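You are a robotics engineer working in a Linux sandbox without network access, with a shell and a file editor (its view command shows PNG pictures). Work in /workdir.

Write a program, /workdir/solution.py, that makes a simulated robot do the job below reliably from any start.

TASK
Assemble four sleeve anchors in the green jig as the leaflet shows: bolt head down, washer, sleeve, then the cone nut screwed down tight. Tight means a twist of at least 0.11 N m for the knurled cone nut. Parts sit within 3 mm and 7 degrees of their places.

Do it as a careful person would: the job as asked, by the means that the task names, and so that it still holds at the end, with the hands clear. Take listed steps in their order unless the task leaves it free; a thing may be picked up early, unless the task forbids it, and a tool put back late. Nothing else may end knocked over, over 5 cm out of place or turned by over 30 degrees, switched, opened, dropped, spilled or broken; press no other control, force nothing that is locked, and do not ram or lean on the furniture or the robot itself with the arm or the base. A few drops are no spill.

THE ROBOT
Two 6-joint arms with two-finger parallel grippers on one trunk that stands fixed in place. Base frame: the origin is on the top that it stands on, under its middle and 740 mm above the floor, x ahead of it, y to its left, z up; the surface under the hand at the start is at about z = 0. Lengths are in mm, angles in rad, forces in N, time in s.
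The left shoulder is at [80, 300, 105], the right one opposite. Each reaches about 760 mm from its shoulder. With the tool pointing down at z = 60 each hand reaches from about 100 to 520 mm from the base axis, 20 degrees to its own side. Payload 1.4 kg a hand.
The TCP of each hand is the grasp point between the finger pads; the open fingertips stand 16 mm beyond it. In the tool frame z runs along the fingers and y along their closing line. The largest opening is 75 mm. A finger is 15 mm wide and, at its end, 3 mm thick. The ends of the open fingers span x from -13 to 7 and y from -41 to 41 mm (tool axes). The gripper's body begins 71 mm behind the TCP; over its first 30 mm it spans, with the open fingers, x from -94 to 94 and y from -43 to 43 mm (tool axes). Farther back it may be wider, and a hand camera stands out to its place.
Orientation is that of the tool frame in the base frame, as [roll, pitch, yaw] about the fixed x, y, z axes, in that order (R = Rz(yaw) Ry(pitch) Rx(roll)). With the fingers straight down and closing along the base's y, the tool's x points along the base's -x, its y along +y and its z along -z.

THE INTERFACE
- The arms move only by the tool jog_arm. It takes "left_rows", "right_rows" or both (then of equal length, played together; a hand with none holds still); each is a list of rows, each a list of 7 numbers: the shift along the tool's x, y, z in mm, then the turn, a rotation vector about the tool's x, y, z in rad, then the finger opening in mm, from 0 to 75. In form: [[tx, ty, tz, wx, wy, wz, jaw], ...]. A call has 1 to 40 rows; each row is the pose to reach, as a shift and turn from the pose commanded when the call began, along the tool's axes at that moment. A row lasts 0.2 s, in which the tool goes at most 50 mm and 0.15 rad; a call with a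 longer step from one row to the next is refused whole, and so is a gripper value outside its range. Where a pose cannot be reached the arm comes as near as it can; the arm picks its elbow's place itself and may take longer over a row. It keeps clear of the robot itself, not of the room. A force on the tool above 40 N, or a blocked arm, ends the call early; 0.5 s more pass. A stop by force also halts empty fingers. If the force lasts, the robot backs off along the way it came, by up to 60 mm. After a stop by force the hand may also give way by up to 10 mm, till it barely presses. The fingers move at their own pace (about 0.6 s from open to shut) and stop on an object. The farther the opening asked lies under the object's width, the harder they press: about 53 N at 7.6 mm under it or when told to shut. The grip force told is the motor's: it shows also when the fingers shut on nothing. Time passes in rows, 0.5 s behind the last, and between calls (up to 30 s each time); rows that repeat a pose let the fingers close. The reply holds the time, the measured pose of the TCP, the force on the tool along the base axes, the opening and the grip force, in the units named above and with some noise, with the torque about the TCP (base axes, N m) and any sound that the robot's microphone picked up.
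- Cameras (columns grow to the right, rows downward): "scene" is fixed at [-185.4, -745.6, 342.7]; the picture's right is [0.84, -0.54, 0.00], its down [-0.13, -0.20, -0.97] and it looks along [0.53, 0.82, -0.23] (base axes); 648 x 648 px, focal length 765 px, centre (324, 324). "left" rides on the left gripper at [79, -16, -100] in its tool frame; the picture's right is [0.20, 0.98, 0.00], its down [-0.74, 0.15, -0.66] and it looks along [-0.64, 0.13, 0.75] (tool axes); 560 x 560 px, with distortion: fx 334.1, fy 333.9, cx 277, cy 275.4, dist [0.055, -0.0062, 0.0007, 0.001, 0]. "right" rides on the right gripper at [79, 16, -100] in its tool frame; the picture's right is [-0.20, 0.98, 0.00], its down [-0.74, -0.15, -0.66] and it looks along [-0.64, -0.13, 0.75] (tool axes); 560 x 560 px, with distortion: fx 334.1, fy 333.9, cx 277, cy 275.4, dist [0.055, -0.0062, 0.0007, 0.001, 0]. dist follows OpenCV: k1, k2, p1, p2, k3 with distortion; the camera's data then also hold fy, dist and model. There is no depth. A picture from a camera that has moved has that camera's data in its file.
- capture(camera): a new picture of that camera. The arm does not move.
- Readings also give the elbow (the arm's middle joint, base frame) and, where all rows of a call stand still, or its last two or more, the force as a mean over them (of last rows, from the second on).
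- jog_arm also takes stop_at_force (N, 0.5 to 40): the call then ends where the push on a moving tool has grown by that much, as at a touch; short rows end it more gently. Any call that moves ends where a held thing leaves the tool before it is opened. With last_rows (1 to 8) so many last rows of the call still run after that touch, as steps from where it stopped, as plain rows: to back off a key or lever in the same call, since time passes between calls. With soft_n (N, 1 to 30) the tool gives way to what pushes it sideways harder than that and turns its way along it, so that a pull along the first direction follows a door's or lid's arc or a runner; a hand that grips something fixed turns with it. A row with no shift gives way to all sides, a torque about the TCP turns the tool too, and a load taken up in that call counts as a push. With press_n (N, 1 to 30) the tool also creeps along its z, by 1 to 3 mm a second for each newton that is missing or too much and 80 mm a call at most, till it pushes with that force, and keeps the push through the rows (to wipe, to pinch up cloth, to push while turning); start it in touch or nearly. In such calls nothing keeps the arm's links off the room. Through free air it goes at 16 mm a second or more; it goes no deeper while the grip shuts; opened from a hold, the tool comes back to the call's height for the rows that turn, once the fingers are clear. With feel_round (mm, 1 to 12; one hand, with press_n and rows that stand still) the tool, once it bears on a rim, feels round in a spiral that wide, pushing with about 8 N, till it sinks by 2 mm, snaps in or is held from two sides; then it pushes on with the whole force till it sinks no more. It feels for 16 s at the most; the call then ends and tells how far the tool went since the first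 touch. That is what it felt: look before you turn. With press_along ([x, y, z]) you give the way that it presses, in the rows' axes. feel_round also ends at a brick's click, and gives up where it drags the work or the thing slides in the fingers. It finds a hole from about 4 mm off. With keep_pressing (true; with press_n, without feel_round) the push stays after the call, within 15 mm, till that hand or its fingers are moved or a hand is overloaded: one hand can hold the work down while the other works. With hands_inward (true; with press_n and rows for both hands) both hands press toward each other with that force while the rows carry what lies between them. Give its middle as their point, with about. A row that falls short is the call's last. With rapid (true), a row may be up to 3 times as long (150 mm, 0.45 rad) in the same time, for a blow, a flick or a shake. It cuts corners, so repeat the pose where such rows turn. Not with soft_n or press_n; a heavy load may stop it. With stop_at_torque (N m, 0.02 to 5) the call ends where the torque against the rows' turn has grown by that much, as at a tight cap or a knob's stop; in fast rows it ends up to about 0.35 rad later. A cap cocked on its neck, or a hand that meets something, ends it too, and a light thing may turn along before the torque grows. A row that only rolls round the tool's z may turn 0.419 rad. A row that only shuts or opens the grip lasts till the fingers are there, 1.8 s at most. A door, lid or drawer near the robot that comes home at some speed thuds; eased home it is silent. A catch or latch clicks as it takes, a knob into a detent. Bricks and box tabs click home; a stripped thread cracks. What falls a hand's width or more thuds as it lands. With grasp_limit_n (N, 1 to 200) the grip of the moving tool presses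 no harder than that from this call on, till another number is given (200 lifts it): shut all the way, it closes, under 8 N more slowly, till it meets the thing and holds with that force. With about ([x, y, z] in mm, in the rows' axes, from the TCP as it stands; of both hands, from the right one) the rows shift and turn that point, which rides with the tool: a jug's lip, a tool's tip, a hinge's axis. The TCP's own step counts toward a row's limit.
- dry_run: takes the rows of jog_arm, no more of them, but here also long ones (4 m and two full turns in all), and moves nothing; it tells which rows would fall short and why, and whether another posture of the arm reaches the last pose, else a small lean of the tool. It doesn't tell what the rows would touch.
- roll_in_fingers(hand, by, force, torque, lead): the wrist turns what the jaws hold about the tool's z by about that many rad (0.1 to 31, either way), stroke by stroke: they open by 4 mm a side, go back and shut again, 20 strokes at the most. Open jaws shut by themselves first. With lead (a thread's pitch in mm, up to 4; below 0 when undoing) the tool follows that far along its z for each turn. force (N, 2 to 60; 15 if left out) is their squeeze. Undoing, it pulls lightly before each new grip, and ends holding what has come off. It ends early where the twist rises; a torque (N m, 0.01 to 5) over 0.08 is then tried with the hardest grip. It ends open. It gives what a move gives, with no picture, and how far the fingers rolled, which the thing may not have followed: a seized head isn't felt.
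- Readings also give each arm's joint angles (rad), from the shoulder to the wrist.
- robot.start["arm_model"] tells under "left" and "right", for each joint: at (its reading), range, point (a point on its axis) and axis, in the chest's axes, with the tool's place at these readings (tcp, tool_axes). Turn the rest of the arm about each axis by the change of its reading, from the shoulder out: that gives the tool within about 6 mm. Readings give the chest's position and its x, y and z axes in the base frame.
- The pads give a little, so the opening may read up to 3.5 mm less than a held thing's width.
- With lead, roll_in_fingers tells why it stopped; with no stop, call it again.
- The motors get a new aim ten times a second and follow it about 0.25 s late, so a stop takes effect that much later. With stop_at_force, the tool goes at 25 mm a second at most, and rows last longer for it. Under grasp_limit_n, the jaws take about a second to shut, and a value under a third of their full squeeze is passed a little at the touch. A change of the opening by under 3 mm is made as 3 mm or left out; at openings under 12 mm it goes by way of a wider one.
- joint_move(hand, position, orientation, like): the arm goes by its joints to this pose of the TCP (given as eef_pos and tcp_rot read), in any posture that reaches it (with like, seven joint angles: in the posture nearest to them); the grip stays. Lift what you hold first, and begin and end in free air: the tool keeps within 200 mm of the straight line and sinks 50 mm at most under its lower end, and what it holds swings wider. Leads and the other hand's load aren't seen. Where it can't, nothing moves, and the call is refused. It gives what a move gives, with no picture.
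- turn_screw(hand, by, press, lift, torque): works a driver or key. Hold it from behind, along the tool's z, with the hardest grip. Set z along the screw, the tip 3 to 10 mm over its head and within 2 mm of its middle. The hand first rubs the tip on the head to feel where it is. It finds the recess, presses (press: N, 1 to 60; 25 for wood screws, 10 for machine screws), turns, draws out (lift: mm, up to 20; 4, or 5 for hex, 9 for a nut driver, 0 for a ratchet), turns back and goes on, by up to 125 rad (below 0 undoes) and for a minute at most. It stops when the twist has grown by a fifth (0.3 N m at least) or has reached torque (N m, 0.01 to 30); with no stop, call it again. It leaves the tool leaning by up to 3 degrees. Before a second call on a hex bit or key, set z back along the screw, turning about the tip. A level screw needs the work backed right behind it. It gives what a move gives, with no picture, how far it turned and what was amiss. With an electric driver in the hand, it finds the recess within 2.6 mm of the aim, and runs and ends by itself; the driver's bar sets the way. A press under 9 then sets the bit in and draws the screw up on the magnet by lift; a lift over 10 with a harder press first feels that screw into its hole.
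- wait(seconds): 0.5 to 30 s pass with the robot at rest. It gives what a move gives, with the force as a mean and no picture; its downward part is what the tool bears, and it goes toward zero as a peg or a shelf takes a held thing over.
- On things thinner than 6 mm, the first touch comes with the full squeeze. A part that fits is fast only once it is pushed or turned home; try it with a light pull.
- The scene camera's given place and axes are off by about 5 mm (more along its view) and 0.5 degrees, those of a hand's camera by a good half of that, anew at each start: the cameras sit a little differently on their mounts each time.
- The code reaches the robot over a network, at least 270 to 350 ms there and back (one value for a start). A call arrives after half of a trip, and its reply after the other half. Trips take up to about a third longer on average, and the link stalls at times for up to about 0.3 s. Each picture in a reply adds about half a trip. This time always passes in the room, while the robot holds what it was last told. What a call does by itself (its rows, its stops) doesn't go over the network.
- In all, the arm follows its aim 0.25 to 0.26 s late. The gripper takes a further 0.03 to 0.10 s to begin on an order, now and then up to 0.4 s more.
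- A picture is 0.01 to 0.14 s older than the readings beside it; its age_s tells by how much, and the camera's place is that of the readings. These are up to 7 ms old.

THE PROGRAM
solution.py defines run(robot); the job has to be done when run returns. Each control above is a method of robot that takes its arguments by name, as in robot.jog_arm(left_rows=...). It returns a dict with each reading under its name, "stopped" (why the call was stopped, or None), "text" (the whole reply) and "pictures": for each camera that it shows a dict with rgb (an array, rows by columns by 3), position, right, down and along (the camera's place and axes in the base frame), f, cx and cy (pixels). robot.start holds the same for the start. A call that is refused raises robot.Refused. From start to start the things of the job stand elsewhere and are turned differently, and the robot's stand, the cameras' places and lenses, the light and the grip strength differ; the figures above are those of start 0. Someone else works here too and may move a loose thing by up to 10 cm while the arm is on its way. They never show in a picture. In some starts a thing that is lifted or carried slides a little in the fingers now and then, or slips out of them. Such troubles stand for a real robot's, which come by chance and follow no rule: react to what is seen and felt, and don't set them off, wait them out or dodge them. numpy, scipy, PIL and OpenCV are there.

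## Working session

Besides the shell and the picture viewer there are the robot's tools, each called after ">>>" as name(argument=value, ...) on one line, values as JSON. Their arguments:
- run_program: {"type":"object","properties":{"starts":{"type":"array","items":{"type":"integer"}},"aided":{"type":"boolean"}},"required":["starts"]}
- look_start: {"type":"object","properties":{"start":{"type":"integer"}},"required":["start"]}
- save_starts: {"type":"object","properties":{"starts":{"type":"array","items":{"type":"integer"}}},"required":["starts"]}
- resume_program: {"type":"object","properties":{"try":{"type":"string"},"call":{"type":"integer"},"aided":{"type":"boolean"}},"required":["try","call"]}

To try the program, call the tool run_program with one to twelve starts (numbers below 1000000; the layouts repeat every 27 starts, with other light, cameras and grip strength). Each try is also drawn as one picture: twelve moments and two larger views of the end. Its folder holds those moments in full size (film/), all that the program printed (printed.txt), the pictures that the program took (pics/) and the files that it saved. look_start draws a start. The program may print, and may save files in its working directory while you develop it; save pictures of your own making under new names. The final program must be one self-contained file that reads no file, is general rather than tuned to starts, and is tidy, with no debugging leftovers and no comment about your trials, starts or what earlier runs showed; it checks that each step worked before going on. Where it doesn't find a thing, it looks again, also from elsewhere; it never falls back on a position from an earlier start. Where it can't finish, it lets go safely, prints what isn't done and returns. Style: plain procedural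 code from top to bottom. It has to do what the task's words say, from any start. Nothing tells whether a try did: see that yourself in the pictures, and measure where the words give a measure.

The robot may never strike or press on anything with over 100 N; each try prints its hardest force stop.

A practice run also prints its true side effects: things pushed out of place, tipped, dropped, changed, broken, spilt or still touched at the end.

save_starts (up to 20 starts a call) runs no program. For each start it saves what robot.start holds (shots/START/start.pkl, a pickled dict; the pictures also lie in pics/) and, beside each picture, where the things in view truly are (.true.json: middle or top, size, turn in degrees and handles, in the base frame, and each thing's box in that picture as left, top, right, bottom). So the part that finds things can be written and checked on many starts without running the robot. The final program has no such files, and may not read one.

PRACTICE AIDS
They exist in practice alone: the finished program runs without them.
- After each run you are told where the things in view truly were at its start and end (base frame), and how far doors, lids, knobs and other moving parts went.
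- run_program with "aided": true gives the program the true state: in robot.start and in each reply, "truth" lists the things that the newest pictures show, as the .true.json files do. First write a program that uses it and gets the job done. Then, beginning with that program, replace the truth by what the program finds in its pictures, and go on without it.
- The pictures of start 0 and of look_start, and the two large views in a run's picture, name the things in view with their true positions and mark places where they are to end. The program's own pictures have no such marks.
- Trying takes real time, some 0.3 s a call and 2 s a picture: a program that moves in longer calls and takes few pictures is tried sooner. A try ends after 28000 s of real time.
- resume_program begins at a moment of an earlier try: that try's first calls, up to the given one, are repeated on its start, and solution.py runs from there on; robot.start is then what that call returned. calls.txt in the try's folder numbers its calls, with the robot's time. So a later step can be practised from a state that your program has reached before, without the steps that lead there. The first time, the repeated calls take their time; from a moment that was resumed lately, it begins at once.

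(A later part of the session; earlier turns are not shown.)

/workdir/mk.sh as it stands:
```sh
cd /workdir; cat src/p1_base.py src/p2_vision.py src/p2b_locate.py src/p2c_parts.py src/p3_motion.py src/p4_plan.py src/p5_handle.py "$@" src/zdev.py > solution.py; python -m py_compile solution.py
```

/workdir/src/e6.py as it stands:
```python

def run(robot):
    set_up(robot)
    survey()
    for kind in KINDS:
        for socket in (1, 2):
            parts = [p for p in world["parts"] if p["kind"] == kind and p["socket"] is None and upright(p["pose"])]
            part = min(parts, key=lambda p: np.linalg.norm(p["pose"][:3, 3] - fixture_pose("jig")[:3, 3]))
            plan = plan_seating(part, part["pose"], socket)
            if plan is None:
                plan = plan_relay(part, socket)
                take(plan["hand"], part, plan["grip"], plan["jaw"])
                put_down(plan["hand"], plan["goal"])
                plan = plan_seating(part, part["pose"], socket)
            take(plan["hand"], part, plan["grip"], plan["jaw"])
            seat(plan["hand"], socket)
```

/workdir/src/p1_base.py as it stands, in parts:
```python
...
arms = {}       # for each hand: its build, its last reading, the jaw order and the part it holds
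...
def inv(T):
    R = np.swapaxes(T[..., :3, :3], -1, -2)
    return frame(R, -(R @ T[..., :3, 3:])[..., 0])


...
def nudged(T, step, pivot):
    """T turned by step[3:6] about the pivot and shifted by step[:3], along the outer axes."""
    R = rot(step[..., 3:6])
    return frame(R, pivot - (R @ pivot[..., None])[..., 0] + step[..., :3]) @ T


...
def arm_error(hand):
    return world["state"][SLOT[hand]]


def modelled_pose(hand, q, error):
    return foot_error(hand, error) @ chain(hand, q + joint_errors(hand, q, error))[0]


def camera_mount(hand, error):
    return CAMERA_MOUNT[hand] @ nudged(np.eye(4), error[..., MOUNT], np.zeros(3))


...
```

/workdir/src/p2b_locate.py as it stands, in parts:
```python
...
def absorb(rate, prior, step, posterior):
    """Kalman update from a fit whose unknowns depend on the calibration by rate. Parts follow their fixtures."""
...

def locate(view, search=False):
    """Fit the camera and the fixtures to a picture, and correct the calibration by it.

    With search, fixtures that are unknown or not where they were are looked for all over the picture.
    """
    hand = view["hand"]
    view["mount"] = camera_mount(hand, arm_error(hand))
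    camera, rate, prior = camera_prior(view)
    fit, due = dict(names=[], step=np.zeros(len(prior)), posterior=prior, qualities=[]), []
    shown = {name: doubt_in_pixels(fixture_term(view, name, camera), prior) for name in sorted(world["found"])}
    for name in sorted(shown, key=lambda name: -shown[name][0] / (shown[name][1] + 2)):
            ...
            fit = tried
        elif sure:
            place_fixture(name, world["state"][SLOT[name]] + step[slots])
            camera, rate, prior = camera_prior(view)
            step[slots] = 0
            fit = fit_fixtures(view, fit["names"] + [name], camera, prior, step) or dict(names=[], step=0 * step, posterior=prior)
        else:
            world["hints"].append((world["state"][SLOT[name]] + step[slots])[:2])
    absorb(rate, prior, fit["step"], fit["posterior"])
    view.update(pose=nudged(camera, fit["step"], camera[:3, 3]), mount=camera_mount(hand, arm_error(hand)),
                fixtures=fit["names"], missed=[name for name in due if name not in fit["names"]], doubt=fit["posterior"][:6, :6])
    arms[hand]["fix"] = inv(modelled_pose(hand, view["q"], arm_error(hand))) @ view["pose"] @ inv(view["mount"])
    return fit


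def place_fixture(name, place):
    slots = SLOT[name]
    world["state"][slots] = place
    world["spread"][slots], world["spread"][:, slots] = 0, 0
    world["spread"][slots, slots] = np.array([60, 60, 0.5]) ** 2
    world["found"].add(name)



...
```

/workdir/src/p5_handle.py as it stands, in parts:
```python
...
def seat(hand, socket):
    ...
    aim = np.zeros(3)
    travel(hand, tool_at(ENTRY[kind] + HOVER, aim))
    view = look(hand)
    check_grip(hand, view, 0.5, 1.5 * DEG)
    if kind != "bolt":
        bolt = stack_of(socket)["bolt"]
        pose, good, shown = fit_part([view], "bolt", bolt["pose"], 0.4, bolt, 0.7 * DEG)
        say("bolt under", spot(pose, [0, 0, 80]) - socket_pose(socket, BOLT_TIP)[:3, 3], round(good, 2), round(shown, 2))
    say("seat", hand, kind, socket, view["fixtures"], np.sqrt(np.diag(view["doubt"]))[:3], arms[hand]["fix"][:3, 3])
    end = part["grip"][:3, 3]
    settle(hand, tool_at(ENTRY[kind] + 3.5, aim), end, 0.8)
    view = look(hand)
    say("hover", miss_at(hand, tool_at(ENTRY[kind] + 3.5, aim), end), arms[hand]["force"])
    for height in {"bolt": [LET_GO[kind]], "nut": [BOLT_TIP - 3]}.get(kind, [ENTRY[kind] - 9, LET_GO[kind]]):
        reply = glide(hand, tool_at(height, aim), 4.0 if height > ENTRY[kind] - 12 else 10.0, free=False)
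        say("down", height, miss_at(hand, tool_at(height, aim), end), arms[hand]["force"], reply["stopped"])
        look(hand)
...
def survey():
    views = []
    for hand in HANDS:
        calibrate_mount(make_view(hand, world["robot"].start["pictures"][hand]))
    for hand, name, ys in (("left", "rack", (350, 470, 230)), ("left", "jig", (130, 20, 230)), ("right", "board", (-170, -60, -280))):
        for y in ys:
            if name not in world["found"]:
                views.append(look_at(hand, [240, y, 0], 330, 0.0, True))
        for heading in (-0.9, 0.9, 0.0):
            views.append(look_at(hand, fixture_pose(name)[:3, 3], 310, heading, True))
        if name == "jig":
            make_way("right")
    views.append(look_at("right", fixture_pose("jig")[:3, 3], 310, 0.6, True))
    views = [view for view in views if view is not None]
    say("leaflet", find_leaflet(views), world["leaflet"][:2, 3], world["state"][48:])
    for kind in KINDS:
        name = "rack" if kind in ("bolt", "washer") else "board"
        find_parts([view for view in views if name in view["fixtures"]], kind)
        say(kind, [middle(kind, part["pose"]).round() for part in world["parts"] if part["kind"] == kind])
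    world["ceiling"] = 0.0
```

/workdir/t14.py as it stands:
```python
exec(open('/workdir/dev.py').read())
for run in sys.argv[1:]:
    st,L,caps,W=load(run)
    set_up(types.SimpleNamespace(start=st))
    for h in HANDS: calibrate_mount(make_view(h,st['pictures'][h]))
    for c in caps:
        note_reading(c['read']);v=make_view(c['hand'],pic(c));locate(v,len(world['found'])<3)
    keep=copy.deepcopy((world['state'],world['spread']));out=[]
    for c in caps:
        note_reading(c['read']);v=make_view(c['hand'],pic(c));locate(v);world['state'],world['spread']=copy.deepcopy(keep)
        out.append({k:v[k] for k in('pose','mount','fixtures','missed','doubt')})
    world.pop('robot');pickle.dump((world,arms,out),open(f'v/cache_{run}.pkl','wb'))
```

```bash
cd /workdir && sed 's/array//g' runs/010_start4/say.txt | cut -c1-170 | head -70; sed 's/array//g' runs/010_start5/say.txt | cut -c1-170 | head -8; sed 's/array//g' runs/010_start15/say.txt | cut -c1-170 | head -8
```

```text
[25 63s] leaflet 1110.887768032495 [397.2  201.26] [ 251.58  161.31    0.73  254.99  403.08   -1.25  259.11 -125.21   -1.56]
[25 63s] bolt [([257., 494.,  52.]), ([275., 440.,  52.])]
[25 63s] washer [([196., 474.,  23.])]
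[25 63s] sleeve [([ 359., -199.,    9.]), ([264., -83.,  41.])]
[25 63s] nut [([312., -75.,  22.]), ([ 338., -148.,   10.]), ([225., -41.,  22.]), ([ 274., -205.,   22.])]
[28 102s] take left bolt ['rack'] fit [1.29 0.81 0.08] 0.79 0.62
[29 105s] settle 0 [-0.61 -0.38 -0.09]
[30 106s] shut 10.9 26.4 [-0.38 -0.56 -0.64]
[32 108s] grip [-0.53  0.38 -0.28] [-0.24 -0.24 -2.17] 0.77 open 10.5
[34 112s] grip [-0.02  0.25 -0.03] [-0.23  0.03  0.49] 0.72 open 10.9
[34 112s] seat left bolt 1 ['jig', 'board'] [3.81 3.63 0.22] [-0.06 -0.22  0.05]
[35 115s] settle 0 [-0.97 -0.21  0.43]
[36 116s] settle 1 [-0.22  0.28  0.53]
[37 116s] hover [-0.52  0.76  0.73] [-0.3 -1.2  0.2]
[38 119s] down 21.55 [0.24 0.25 0.44] [ 0.2 -0.1  0.7] None
[42 123s] seated bolt [-0.26  0.33 -0.08  0.1  -0.01 -1.41] 0.8 1.07
[44 127s] take left bolt ['rack'] fit [1.02 0.71 0.12] 0.76 0.62
[45 130s] settle 0 [0.31 0.14 0.64]
[46 132s] shut 10.5 23.8 [0.02 0.42 0.36]
[48 134s] grip [-0.21 -0.12 -0.03] [0.09 0.14 0.7 ] 0.79 open 10.5
[50 138s] grip [-0.16  0.13 -0.06] [-0.07 -0.16 -1.26] 0.81 open 10.5
[50 138s] seat left bolt 2 ['jig', 'rack'] [3.79 3.68 0.21] [-0.09 -0.06  0.18]
[51 140s] settle 0 [-2.6  -0.43 -0.21]
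[52 142s] settle 1 [-1.37 -1.37  0.77]
[53 144s] settle 2 [-0.2  -1.09  0.97]
[54 144s] hover [-0.64 -1.36  1.32] [-0.8  0.3 -0.4]
[55 146s] down 21.55 [ 0.43 -0.26  0.39] [-0.2  0.1  0.2] None
[59 150s] seated bolt [-0.34 -0.27 -0.01  0.02  0.09 -0.16] 0.77 1.09
[61 156s] take left washer ['rack'] fit [1.29 0.33 0.17] 0.65 0.9
[62 159s] settle 0 [0.86 1.25 1.36]
[63 161s] settle 1 [ 0.46 -0.94  0.4 ]
[64 163s] shut 28.9 26.3 [ 0.67 -0.45 -0.01]
[66 165s] grip [0.22 0.14 0.2 ] [-0.07 -0.62 -0.  ] 0.73 open 28.9
[68 173s] grip [ 0.03 -0.1   0.  ] [ 0.  -0.6  0. ] 0.72 open 28.9
[68 173s] bolt under [-0.21 -0.03 -0.49] 0.79 0.87
[68 173s] seat left washer 1 ['jig', 'board'] [3.9  3.71 0.18] [ 0.14  0.13 -0.03]
[69 175s] settle 0 [ 0.29 -0.16  0.87]
[70 175s] hover [0.47 0.55 0.94] [-0.6 -0.1  0.7]
[71 178s] down 91.95 [ 0.43  0.11 -0.66] [0.4 0.1 1.1] None
[73 181s] down 42.55 [ 0.88 -0.44  1.22] [0.9 0.2 0.2] None
[77 184s] seated washer [ 0.12  0.07 -0.08 -0.04 -0.19  0.  ] 0.68 0.74
[77 184s] Traceback (most recent call last):
  File "solution.py", line 1636, in run
    try: _run(_Robot(robot))
         ~~~~^^^^^^^^^^^^^^^
  File "solution.py", line 1603, in run
    part = min(parts, key=lambda p: np.linalg.norm(p["pose"][:3, 3] - fixture_pose("jig")[:3, 3]))
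ValueError: min() iterable argument is empty

[25 64s] leaflet 949.1112745115533 [408.68  38.03] [ 259.84   60.98    0.67  233.43  299.92   -1.28  256.3  -229.12   -1.56]
[25 64s] bolt [([256., 337.,  52.])]
[25 64s] washer []
[25 64s] sleeve [([ 228., -300.,   41.]), ([ 314., -290.,   41.]), ([ 261., -149.,   41.]), ([ 333., -255.,   29.])]
[25 64s] nut [([ 224., -237.,   22.]), ([ 271., -253.,   22.])]
[28 103s] take left bolt ['rack', 'jig'] fit [-0.08 -0.17 -0.02] 0.77 0.62
[29 106s] settle 0 [0.13 0.64 1.75]
[30 108s] settle 1 [0.13 0.54 1.25]
[25 65s] leaflet 847.0046432605013 [404.85  56.82] [ 209.38  -15.73   -0.54  235.2   265.04   -1.2   238.67 -233.64   -1.58]
[25 65s] bolt [([235., 357.,  52.])]
[25 65s] washer []
[25 65s] sleeve [([ 309., -148.,   30.]), ([ 311., -212.,   29.]), ([ 312., -252.,   29.]), ([ 305., -385.,    9.])]
[25 65s] nut [([ 204., -221.,   22.]), ([ 258., -248.,   22.]), ([ 326., -297.,    9.]), ([ 193., -162.,   22.])]
[28 104s] take left bolt ['rack'] fit [-0.82 -0.41  0.04] 0.8 0.62
[29 106s] settle 0 [-1.42 -0.77  0.07]
[30 108s] settle 1 [0.2  0.55 1.23]
```

View /workdir/runs/010_start4/film.png

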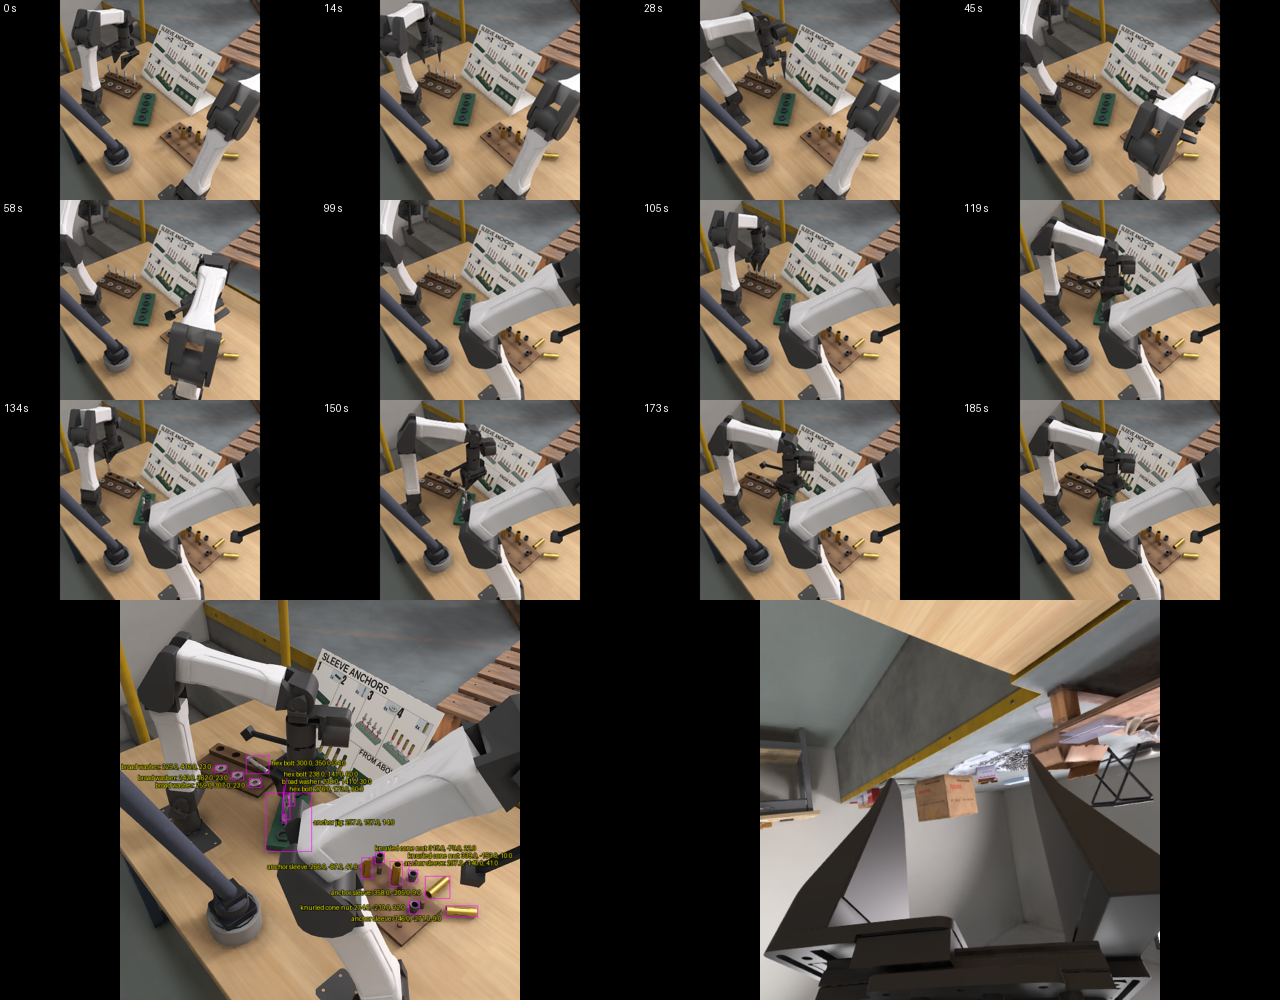

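```bash
cd /workdir && python - <<'EOF'
s=open('/workdir/src/p2b_locate.py').read()
s=s.replace('''def locate(view, search=False):
    """Fit the camera and the fixtures to a picture, and correct the calibration by it.
''','''def locate(view, search=False, learn=True):
    """Fit the camera and the fixtures to a picture; with learn, correct the calibration by it.
''')
old=s[s.index('    absorb(rate, prior, fit["step"], fit["posterior"])\n    view.update(pose=nudged'):s.index('def place_fixture')]
new='''    view.update(pose=nudged(camera, fit["step"], camera[:3, 3]), fixtures=fit["names"],
                missed=[name for name in due if name not in fit["names"]])
    if learn:
        absorb(rate, prior, fit["step"], fit["posterior"])
        view["mount"] = camera_mount(hand, arm_error(hand))
        arms[hand]["fix"] = inv(modelled_pose(hand, view["q"], arm_error(hand))) @ view["pose"] @ inv(view["mount"])
    return fit


'''
s=s.replace(old,new)
open('/workdir/src/p2b_locate.py','w').write(s)
s=open('/workdir/src/p5_handle.py').read()
s=s.replace('''    views = [view for view in views if view is not None]
''','''    views = [view for view in views if view is not None]
    for view in views:
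        locate(view, learn=False)
''').replace('np.sqrt(np.diag(view["doubt"]))[:3], ','')
open('/workdir/src/p5_handle.py','w').write(s)
EOF
sed -i "s/'missed','doubt')/'missed')/" t14.py; sh mk.sh src/e6.py
```

```text
(no output)
```

>>> run_program(starts=[4,5,15], aided=true)

```text
start 4: the program ran to its end; ended at 694 s after 196 calls; force stops 0; side effects: none; picture: runs/011_start4/film.png
truly, at the start (base frame, mm): anchor jig middle [257.0, 157.0, 14.0], turned 41.0 degrees; hex bolt middle [269.0, 490.0, 52.0], turned -73.0 degrees; broad washer middle [208.0, 470.0, 23.0], turned -73.0 degrees; anchor sleeve middle [297.0, -140.0, 41.0], turned -16.0 degrees; hex bolt middle [286.0, 435.0, 52.0], turned -73.0 degrees; broad washer middle [225.0, 416.0, 23.0], turned -73.0 degrees; anchor sleeve middle [358.0, -205.0, 9.0], turned 90.0 degrees; hex bolt middle [303.0, 381.0, 52.0], turned -73.0 degrees; broad washer middle [242.0, 362.0, 23.0], turned -73.0 degrees; anchor sleeve middle [266.0, -87.0, 41.0], turned 107.0 degrees; hex bolt middle [320.0, 326.0, 52.0], turned -73.0 degrees; broad washer middle [259.0, 307.0, 23.0], turned -73.0 degrees; anchor sleeve middle [346.0, -271.0, 9.0], turned -136.0 degrees; knurled cone nut middle [228.0, -44.0, 22.0], turned -90.0 degrees; knurled cone nut middle [339.0, -153.0, 10.0], turned 150.0 degrees; knurled cone nut middle [315.0, -79.0, 22.0], turned -139.0 degrees
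truly, at the end (base frame, mm): anchor jig middle [257.0, 157.0, 14.0], turned 41.0 degrees; hex bolt middle [269.0, 490.0, 52.0], turned -73.0 degrees; broad washer middle [208.0, 470.0, 23.0], turned -73.0 degrees; anchor sleeve middle [276.0, 173.0, 61.0], turned 35.0 degrees; hex bolt middle [286.0, 435.0, 52.0], turned -73.0 degrees; broad washer middle [225.0, 416.0, 23.0], turned -73.0 degrees; anchor sleeve middle [358.0, -205.0, 9.0], turned 90.0 degrees; hex bolt middle [276.0, 173.0, 60.0], turned 159.0 degrees; broad washer middle [276.0, 173.0, 30.0], turned -106.0 degrees; anchor sleeve middle [238.0, 140.0, 61.0], turned -166.0 degrees; hex bolt middle [238.0, 141.0, 60.0], turned -79.0 degrees; broad washer middle [238.0, 140.0, 30.0], turned 132.0 degrees; anchor sleeve middle [346.0, -271.0, 9.0], turned -136.0 degrees; knurled cone nut middle [238.0, 141.0, 100.0], turned 115.0 degrees; knurled cone nut middle [276.0, 173.0, 100.0], turned -22.0 degrees; knurled cone nut middle [315.0, -79.0, 22.0], turned -139.0 degrees
cpu 47 calls 196

start 5: the program ran to its end; ended at 455 s after 150 calls; force stops 0; side effects: none; picture: runs/011_start5/film.png
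truly, at the start (base frame, mm): anchor jig middle [265.0, 60.0, 14.0], turned 38.0 degrees; hex bolt middle [245.0, 390.0, 52.0], turned -73.0 degrees; broad washer middle [184.0, 372.0, 23.0], turned -73.0 degrees; anchor sleeve middle [265.0, -150.0, 41.0], turned 77.0 degrees; hex bolt middle [262.0, 335.0, 52.0], turned -73.0 degrees; broad washer middle [200.0, 317.0, 23.0], turned -73.0 degrees; anchor sleeve middle [335.0, -256.0, 29.0], turned 162.0 degrees; hex bolt middle [278.0, 281.0, 52.0], turned -73.0 degrees; broad washer middle [217.0, 262.0, 23.0], turned -73.0 degrees; anchor sleeve middle [316.0, -291.0, 41.0], turned 113.0 degrees; hex bolt middle [294.0, 226.0, 52.0], turned -73.0 degrees; broad washer middle [233.0, 208.0, 23.0], turned -73.0 degrees; anchor sleeve middle [230.0, -301.0, 41.0], turned 42.0 degrees; knurled cone nut middle [227.0, -238.0, 22.0], turned 15.0 degrees; knurled cone nut middle [190.0, -207.0, 10.0], turned -65.0 degrees; knurled cone nut middle [290.0, -361.0, 9.0], turned -4.0 degrees
truly, at the end (base frame, mm): anchor jig middle [265.0, 60.0, 14.0], turned 38.0 degrees; hex bolt middle [245.0, 390.0, 52.0], turned -73.0 degrees; broad washer middle [184.0, 372.0, 23.0], turned -73.0 degrees; anchor sleeve middle [254.0, 51.0, 63.0], turned 88.0 degrees; hex bolt middle [262.0, 335.0, 52.0], turned -73.0 degrees; broad washer middle [200.0, 317.0, 23.0], turned -73.0 degrees; anchor sleeve middle [285.0, 74.0, 61.0], turned -159.0 degrees; hex bolt middle [285.0, 75.0, 60.0], turned -143.0 degrees; broad washer middle [285.0, 75.0, 30.0], turned -13.0 degrees; anchor sleeve middle [316.0, -291.0, 41.0], turned 113.0 degrees; hex bolt middle [254.0, 51.0, 61.0], turned -142.0 degrees; broad washer middle [247.0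, 46.0, 33.0], turned 138.0 degrees; anchor sleeve middle [230.0, -301.0, 41.0], turned 42.0 degrees; knurled cone nut middle [263.0, 58.0, 102.0], turned 162.0 degrees; knurled cone nut middle [190.0, -207.0, 10.0], turned -65.0 degrees; knurled cone nut middle [290.0, -361.0, 9.0], turned -4.0 degrees
^^^^^^^^^^^^^^^^^^^^^^^^^^^^^^
  File "solution.py", line 1166, in glide
    raise Trouble("a pose is out of reach")
<run_path>.Trouble: a pose is out of reach

cpu 40 calls 150

start 15: the program ran to its end; ended at 543 s after 191 calls; force stops 0; side effects: none; picture: runs/011_start15/film.png
truly, at the start (base frame, mm): anchor jig middle [230.0, -12.0, 14.0], turned 150.0 degrees; hex bolt middle [253.0, 360.0, 52.0], turned -68.0 degrees; broad washer middle [193.0, 336.0, 23.0], turned -68.0 degrees; anchor sleeve middle [329.0, -143.0, 29.0], turned 162.0 degrees; hex bolt middle [274.0, 307.0, 52.0], turned -68.0 degrees; broad washer middle [214.0, 283.0, 23.0], turned -68.0 degrees; anchor sleeve middle [326.0, -380.0, 9.0], turned 12.0 degrees; hex bolt middle [294.0, 254.0, 52.0], turned -68.0 degrees; broad washer middle [235.0, 230.0, 23.0], turned -68.0 degrees; anchor sleeve middle [332.0, -248.0, 29.0], turned -149.0 degrees; hex bolt middle [315.0, 201.0, 52.0], turned -68.0 degrees; broad washer middle [256.0, 177.0, 23.0], turned -68.0 degrees; anchor sleeve middle [330.0, -208.0, 29.0], turned 138.0 degrees; knurled cone nut middle [213.0, -158.0, 22.0], turned -73.0 degrees; knurled cone nut middle [278.0, -244.0, 22.0], turned 102.0 degrees; knurled cone nut middle [224.0, -216.0, 22.0], turned -57.0 degrees
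truly, at the end (base frame, mm): anchor jig middle [230.0, -12.0, 14.0], turned 149.0 degrees; hex bolt middle [253.0, 360.0, 52.0], turned -68.0 degrees; broad washer middle [193.0, 336.0, 23.0], turned -68.0 degrees; anchor sleeve middle [208.0, 0.0, 61.0], turned -150.0 degrees; hex bolt middle [274.0, 307.0, 52.0], turned -68.0 degrees; broad washer middle [214.0, 283.0, 23.0], turned -68.0 degrees; anchor sleeve middle [326.0, -380.0, 9.0], turned 12.0 degrees; hex bolt middle [252.0, -25.0, 60.0], turned -90.0 degrees; broad washer middle [251.0, -25.0, 30.0], turned 46.0 degrees; anchor sleeve middle [332.0, -248.0, 29.0], turned -149.0 degrees; hex bolt middle [209.0, 1.0, 60.0], turned -90.0 degrees; broad washer middle [209.0, 0.0, 30.0], turned -165.0 degrees; anchor sleeve middle [251.0, -25.0, 61.0], turned 12.0 degrees; knurled cone nut middle [208.0, 1.0, 104.0], turned 50.0 degrees; knurled cone nut middle [252.0, -25.0, 103.0], turned 106.0 degrees; knurled cone nut middle [346.0, -293.0, 9.0], turned -93.0 degrees
cpu 46 calls 191
```

```bash
cd /workdir; for s in 4 5 15; do echo "== $s"; cut -c1-420 runs/011_start$s/say.txt | tail -40; done
```

```text
== 4
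right_tcp_rot: [-3.129, 0.756, 2.381]
right_contact_force: [-0.3, -0.5, -0.7]
right_mean force: [-0.14, -0.17, 0.19]
right_ft_torque: [0.0, 0.04, 0.0]
right_opening: 74.9
right_gripper_force: 0.0
right_joint angles: [-0.735, -0.321, 0.0, 1.241, 1.466, 1.6, 0.019]
right_elbow: [12.8, -257.2, 356.0]
chest position: [0.1, 0.0, 105.1]
chest axes: [[1.0, 0.0, 0.0], [0.0, 1.0, 0.0], [0.0, 0.0, 1.0]]
fingers rolled: 9.425
strokes: 4
[190 636s] rolled [ 5.25 -4.95 86.1 ]
[192 690s] STOPPED the twist at the wrist rose to the torque asked for
[192 690s] t: 689.5
left_eef_pos: [275.3, 165.8, 104.4]
left_tcp_rot: [-3.11, 0.072, 2.498]
left_contact_force: [-0.1, 1.5, -0.2]
left_mean force: [0.05, -0.06, -0.18]
left_ft_torque: [-0.03, -0.03, -0.01]
left_opening: 29.2
left_gripper_force: 0.0
left_joint angles: [0.55, 0.037, 0.0, 1.861, 1.175, 1.532, -0.094]
left_elbow: [85.1, 285.1, 368.8]
right_eef_pos: [226.3, -455.7, 346.7]
right_tcp_rot: [-3.129, 0.756, 2.381]
right_contact_force: [-0.2, 0.1, -0.3]
right_mean force: [-0.12, 0.12, 0.06]
right_ft_torque: [-0.01, 0.02, -0.02]
right_opening: 74.9
right_gripper_force: 0.1
right_joint angles: [-0.735, -0.321, 0.0, 1.241, 1.466, 1.6, 0.019]
right_elbow: [12.8, -257.2, 356.0]
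chest position: [0.1, 0.0, 105.1]
chest axes: [[1.0, 0.0, 0.0], [0.0, 1.0, 0.0], [0.0, 0.0, 1.0]]
fingers rolled: 8.604
strokes: 5
stopped: the twist at the wrist rose to the torque asked for
[192 690s] rolled [ 1.71 -4.03 80.3 ]
[196 693s] seated nut [-0.46  0.37 -0.1   1.14  0.08 -0.  ] 0.8 1.04
== 5
[148 453s] STOPPED the grip shut on nothing
[148 453s] t: 453.2
left_eef_pos: [232.6, 458.7, 359.5]
left_tcp_rot: [-3.108, 0.822, -2.337]
left_contact_force: [-0.1, -0.8, -0.2]
left_mean force: [0.13, -0.01, -0.03]
left_ft_torque: [0.02, 0.0, -0.01]
left_opening: 74.6
left_gripper_force: 0.1
left_joint angles: [-0.742, -0.328, 0.0, 1.222, 1.424, 1.585, 0.042]
left_elbow: [12.0, 255.9, 355.1]
right_eef_pos: [239.2, 60.1, 122.4]
right_tcp_rot: [3.134, 0.0, -2.956]
right_contact_force: [-0.3, -1.4, -0.4]
right_mean force: [-0.9, -1.64, -0.63]
right_ft_torque: [0.0, 0.02, 0.01]
right_opening: 0.0
right_gripper_force: 5.4
right_joint angles: [1.025, 0.658, 0.0, 0.96, 1.518, 1.566, 0.841]
right_elbow: [153.8, -145.0, 314.0]
chest position: [-0.2, 0.2, 105.0]
chest axes: [[1.0, 0.0, 0.0], [0.0, 1.0, 0.0], [0.0, 0.0, 1.0]]
fingers rolled: 4.014
strokes: 5
stopped: the grip shut on nothing
[148 453s] rolled [ 4.98 15.06 95.48]
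[150 455s] Traceback (most recent call last):
  File "solution.py", line 1640, in run
    try: _run(_Robot(robot))
         ~~~~^^^^^^^^^^^^^^^
  File "solution.py", line 1615, in run
    seat(plan["hand"], socket)
    ~~~~^^^^^^^^^^^^^^^^^^^^^^
  File "solution.py", line 1551, in seat
    glide(hand, raised(here, max(BOLT_TIP + 12 + (kind == "nut") * 14 + 16 - here[2, 3], 20)), 14.0)
    ~~~~~^^^^^^^^^^^^^^^^^^^^^^^^^^^^^^^^^^^^^^^^^^^^^^^^^^^^^^^^^^^^^^^^^^^^^^^^^^^^^^^^^^^^^^^^^^^
  File "solution.py", line 1166, in glide
    raise Trouble("a pose is out of reach")
<run_path>.Trouble: a pose is out of reach

== 15
right_contact_force: [0.0, 0.3, 3.8]
right_mean force: [0.79, 0.45, 2.63]
right_ft_torque: [-0.03, 0.0, 0.02]
right_opening: 0.2
right_gripper_force: 0.2
right_joint angles: [1.093, 0.347, 0.0, 1.358, 1.353, 1.543, -0.557]
right_elbow: [111.1, -202.1, 353.0]
chest position: [-0.0, 0.0, 105.1]
chest axes: [[1.0, 0.0, 0.0], [0.0, 1.0, 0.0], [0.0, 0.0, 1.0]]
fingers rolled: 5.131
strokes: 4
stopped: the grip shut on nothing
[185 537s] rolled [ -3.95   1.13 105.98]
[187 540s] STOPPED the jaws are shut, and hold nothing
[187 540s] t: 539.8
left_eef_pos: [239.1, 467.3, 365.7]
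left_tcp_rot: [3.13, 0.868, -2.377]
left_contact_force: [0.3, -0.3, 0.8]
left_mean force: [-0.28, -0.09, 0.03]
left_ft_torque: [0.0, 0.0, 0.01]
left_opening: 74.6
left_gripper_force: 0.0
left_joint angles: [-0.726, -0.325, 0.0, 1.223, 1.377, 1.613, 0.024]
left_elbow: [12.0, 257.2, 355.1]
right_eef_pos: [234.9, -3.9, 136.2]
right_tcp_rot: [-3.121, 0.084, -1.492]
right_contact_force: [0.9, 1.1, 2.5]
right_mean force: [0.69, 0.47, 2.97]
right_ft_torque: [0.02, 0.0, 0.0]
right_opening: 0.2
right_gripper_force: 0.1
right_joint angles: [1.093, 0.347, 0.0, 1.358, 1.353, 1.543, -0.557]
right_elbow: [111.1, -202.1, 353.0]
chest position: [-0.0, 0.0, 105.1]
chest axes: [[1.0, 0.0, 0.0], [0.0, 1.0, 0.0], [0.0, 0.0, 1.0]]
fingers rolled: 0.0
strokes: 0
stopped: the jaws are shut, and hold nothing
[187 540s] rolled [ -3.2    1.04 106.25]
[191 543s] seated nut [ 0.43  0.14  0.07 -0.26 -0.99  0.  ] 0.48 1.02
```

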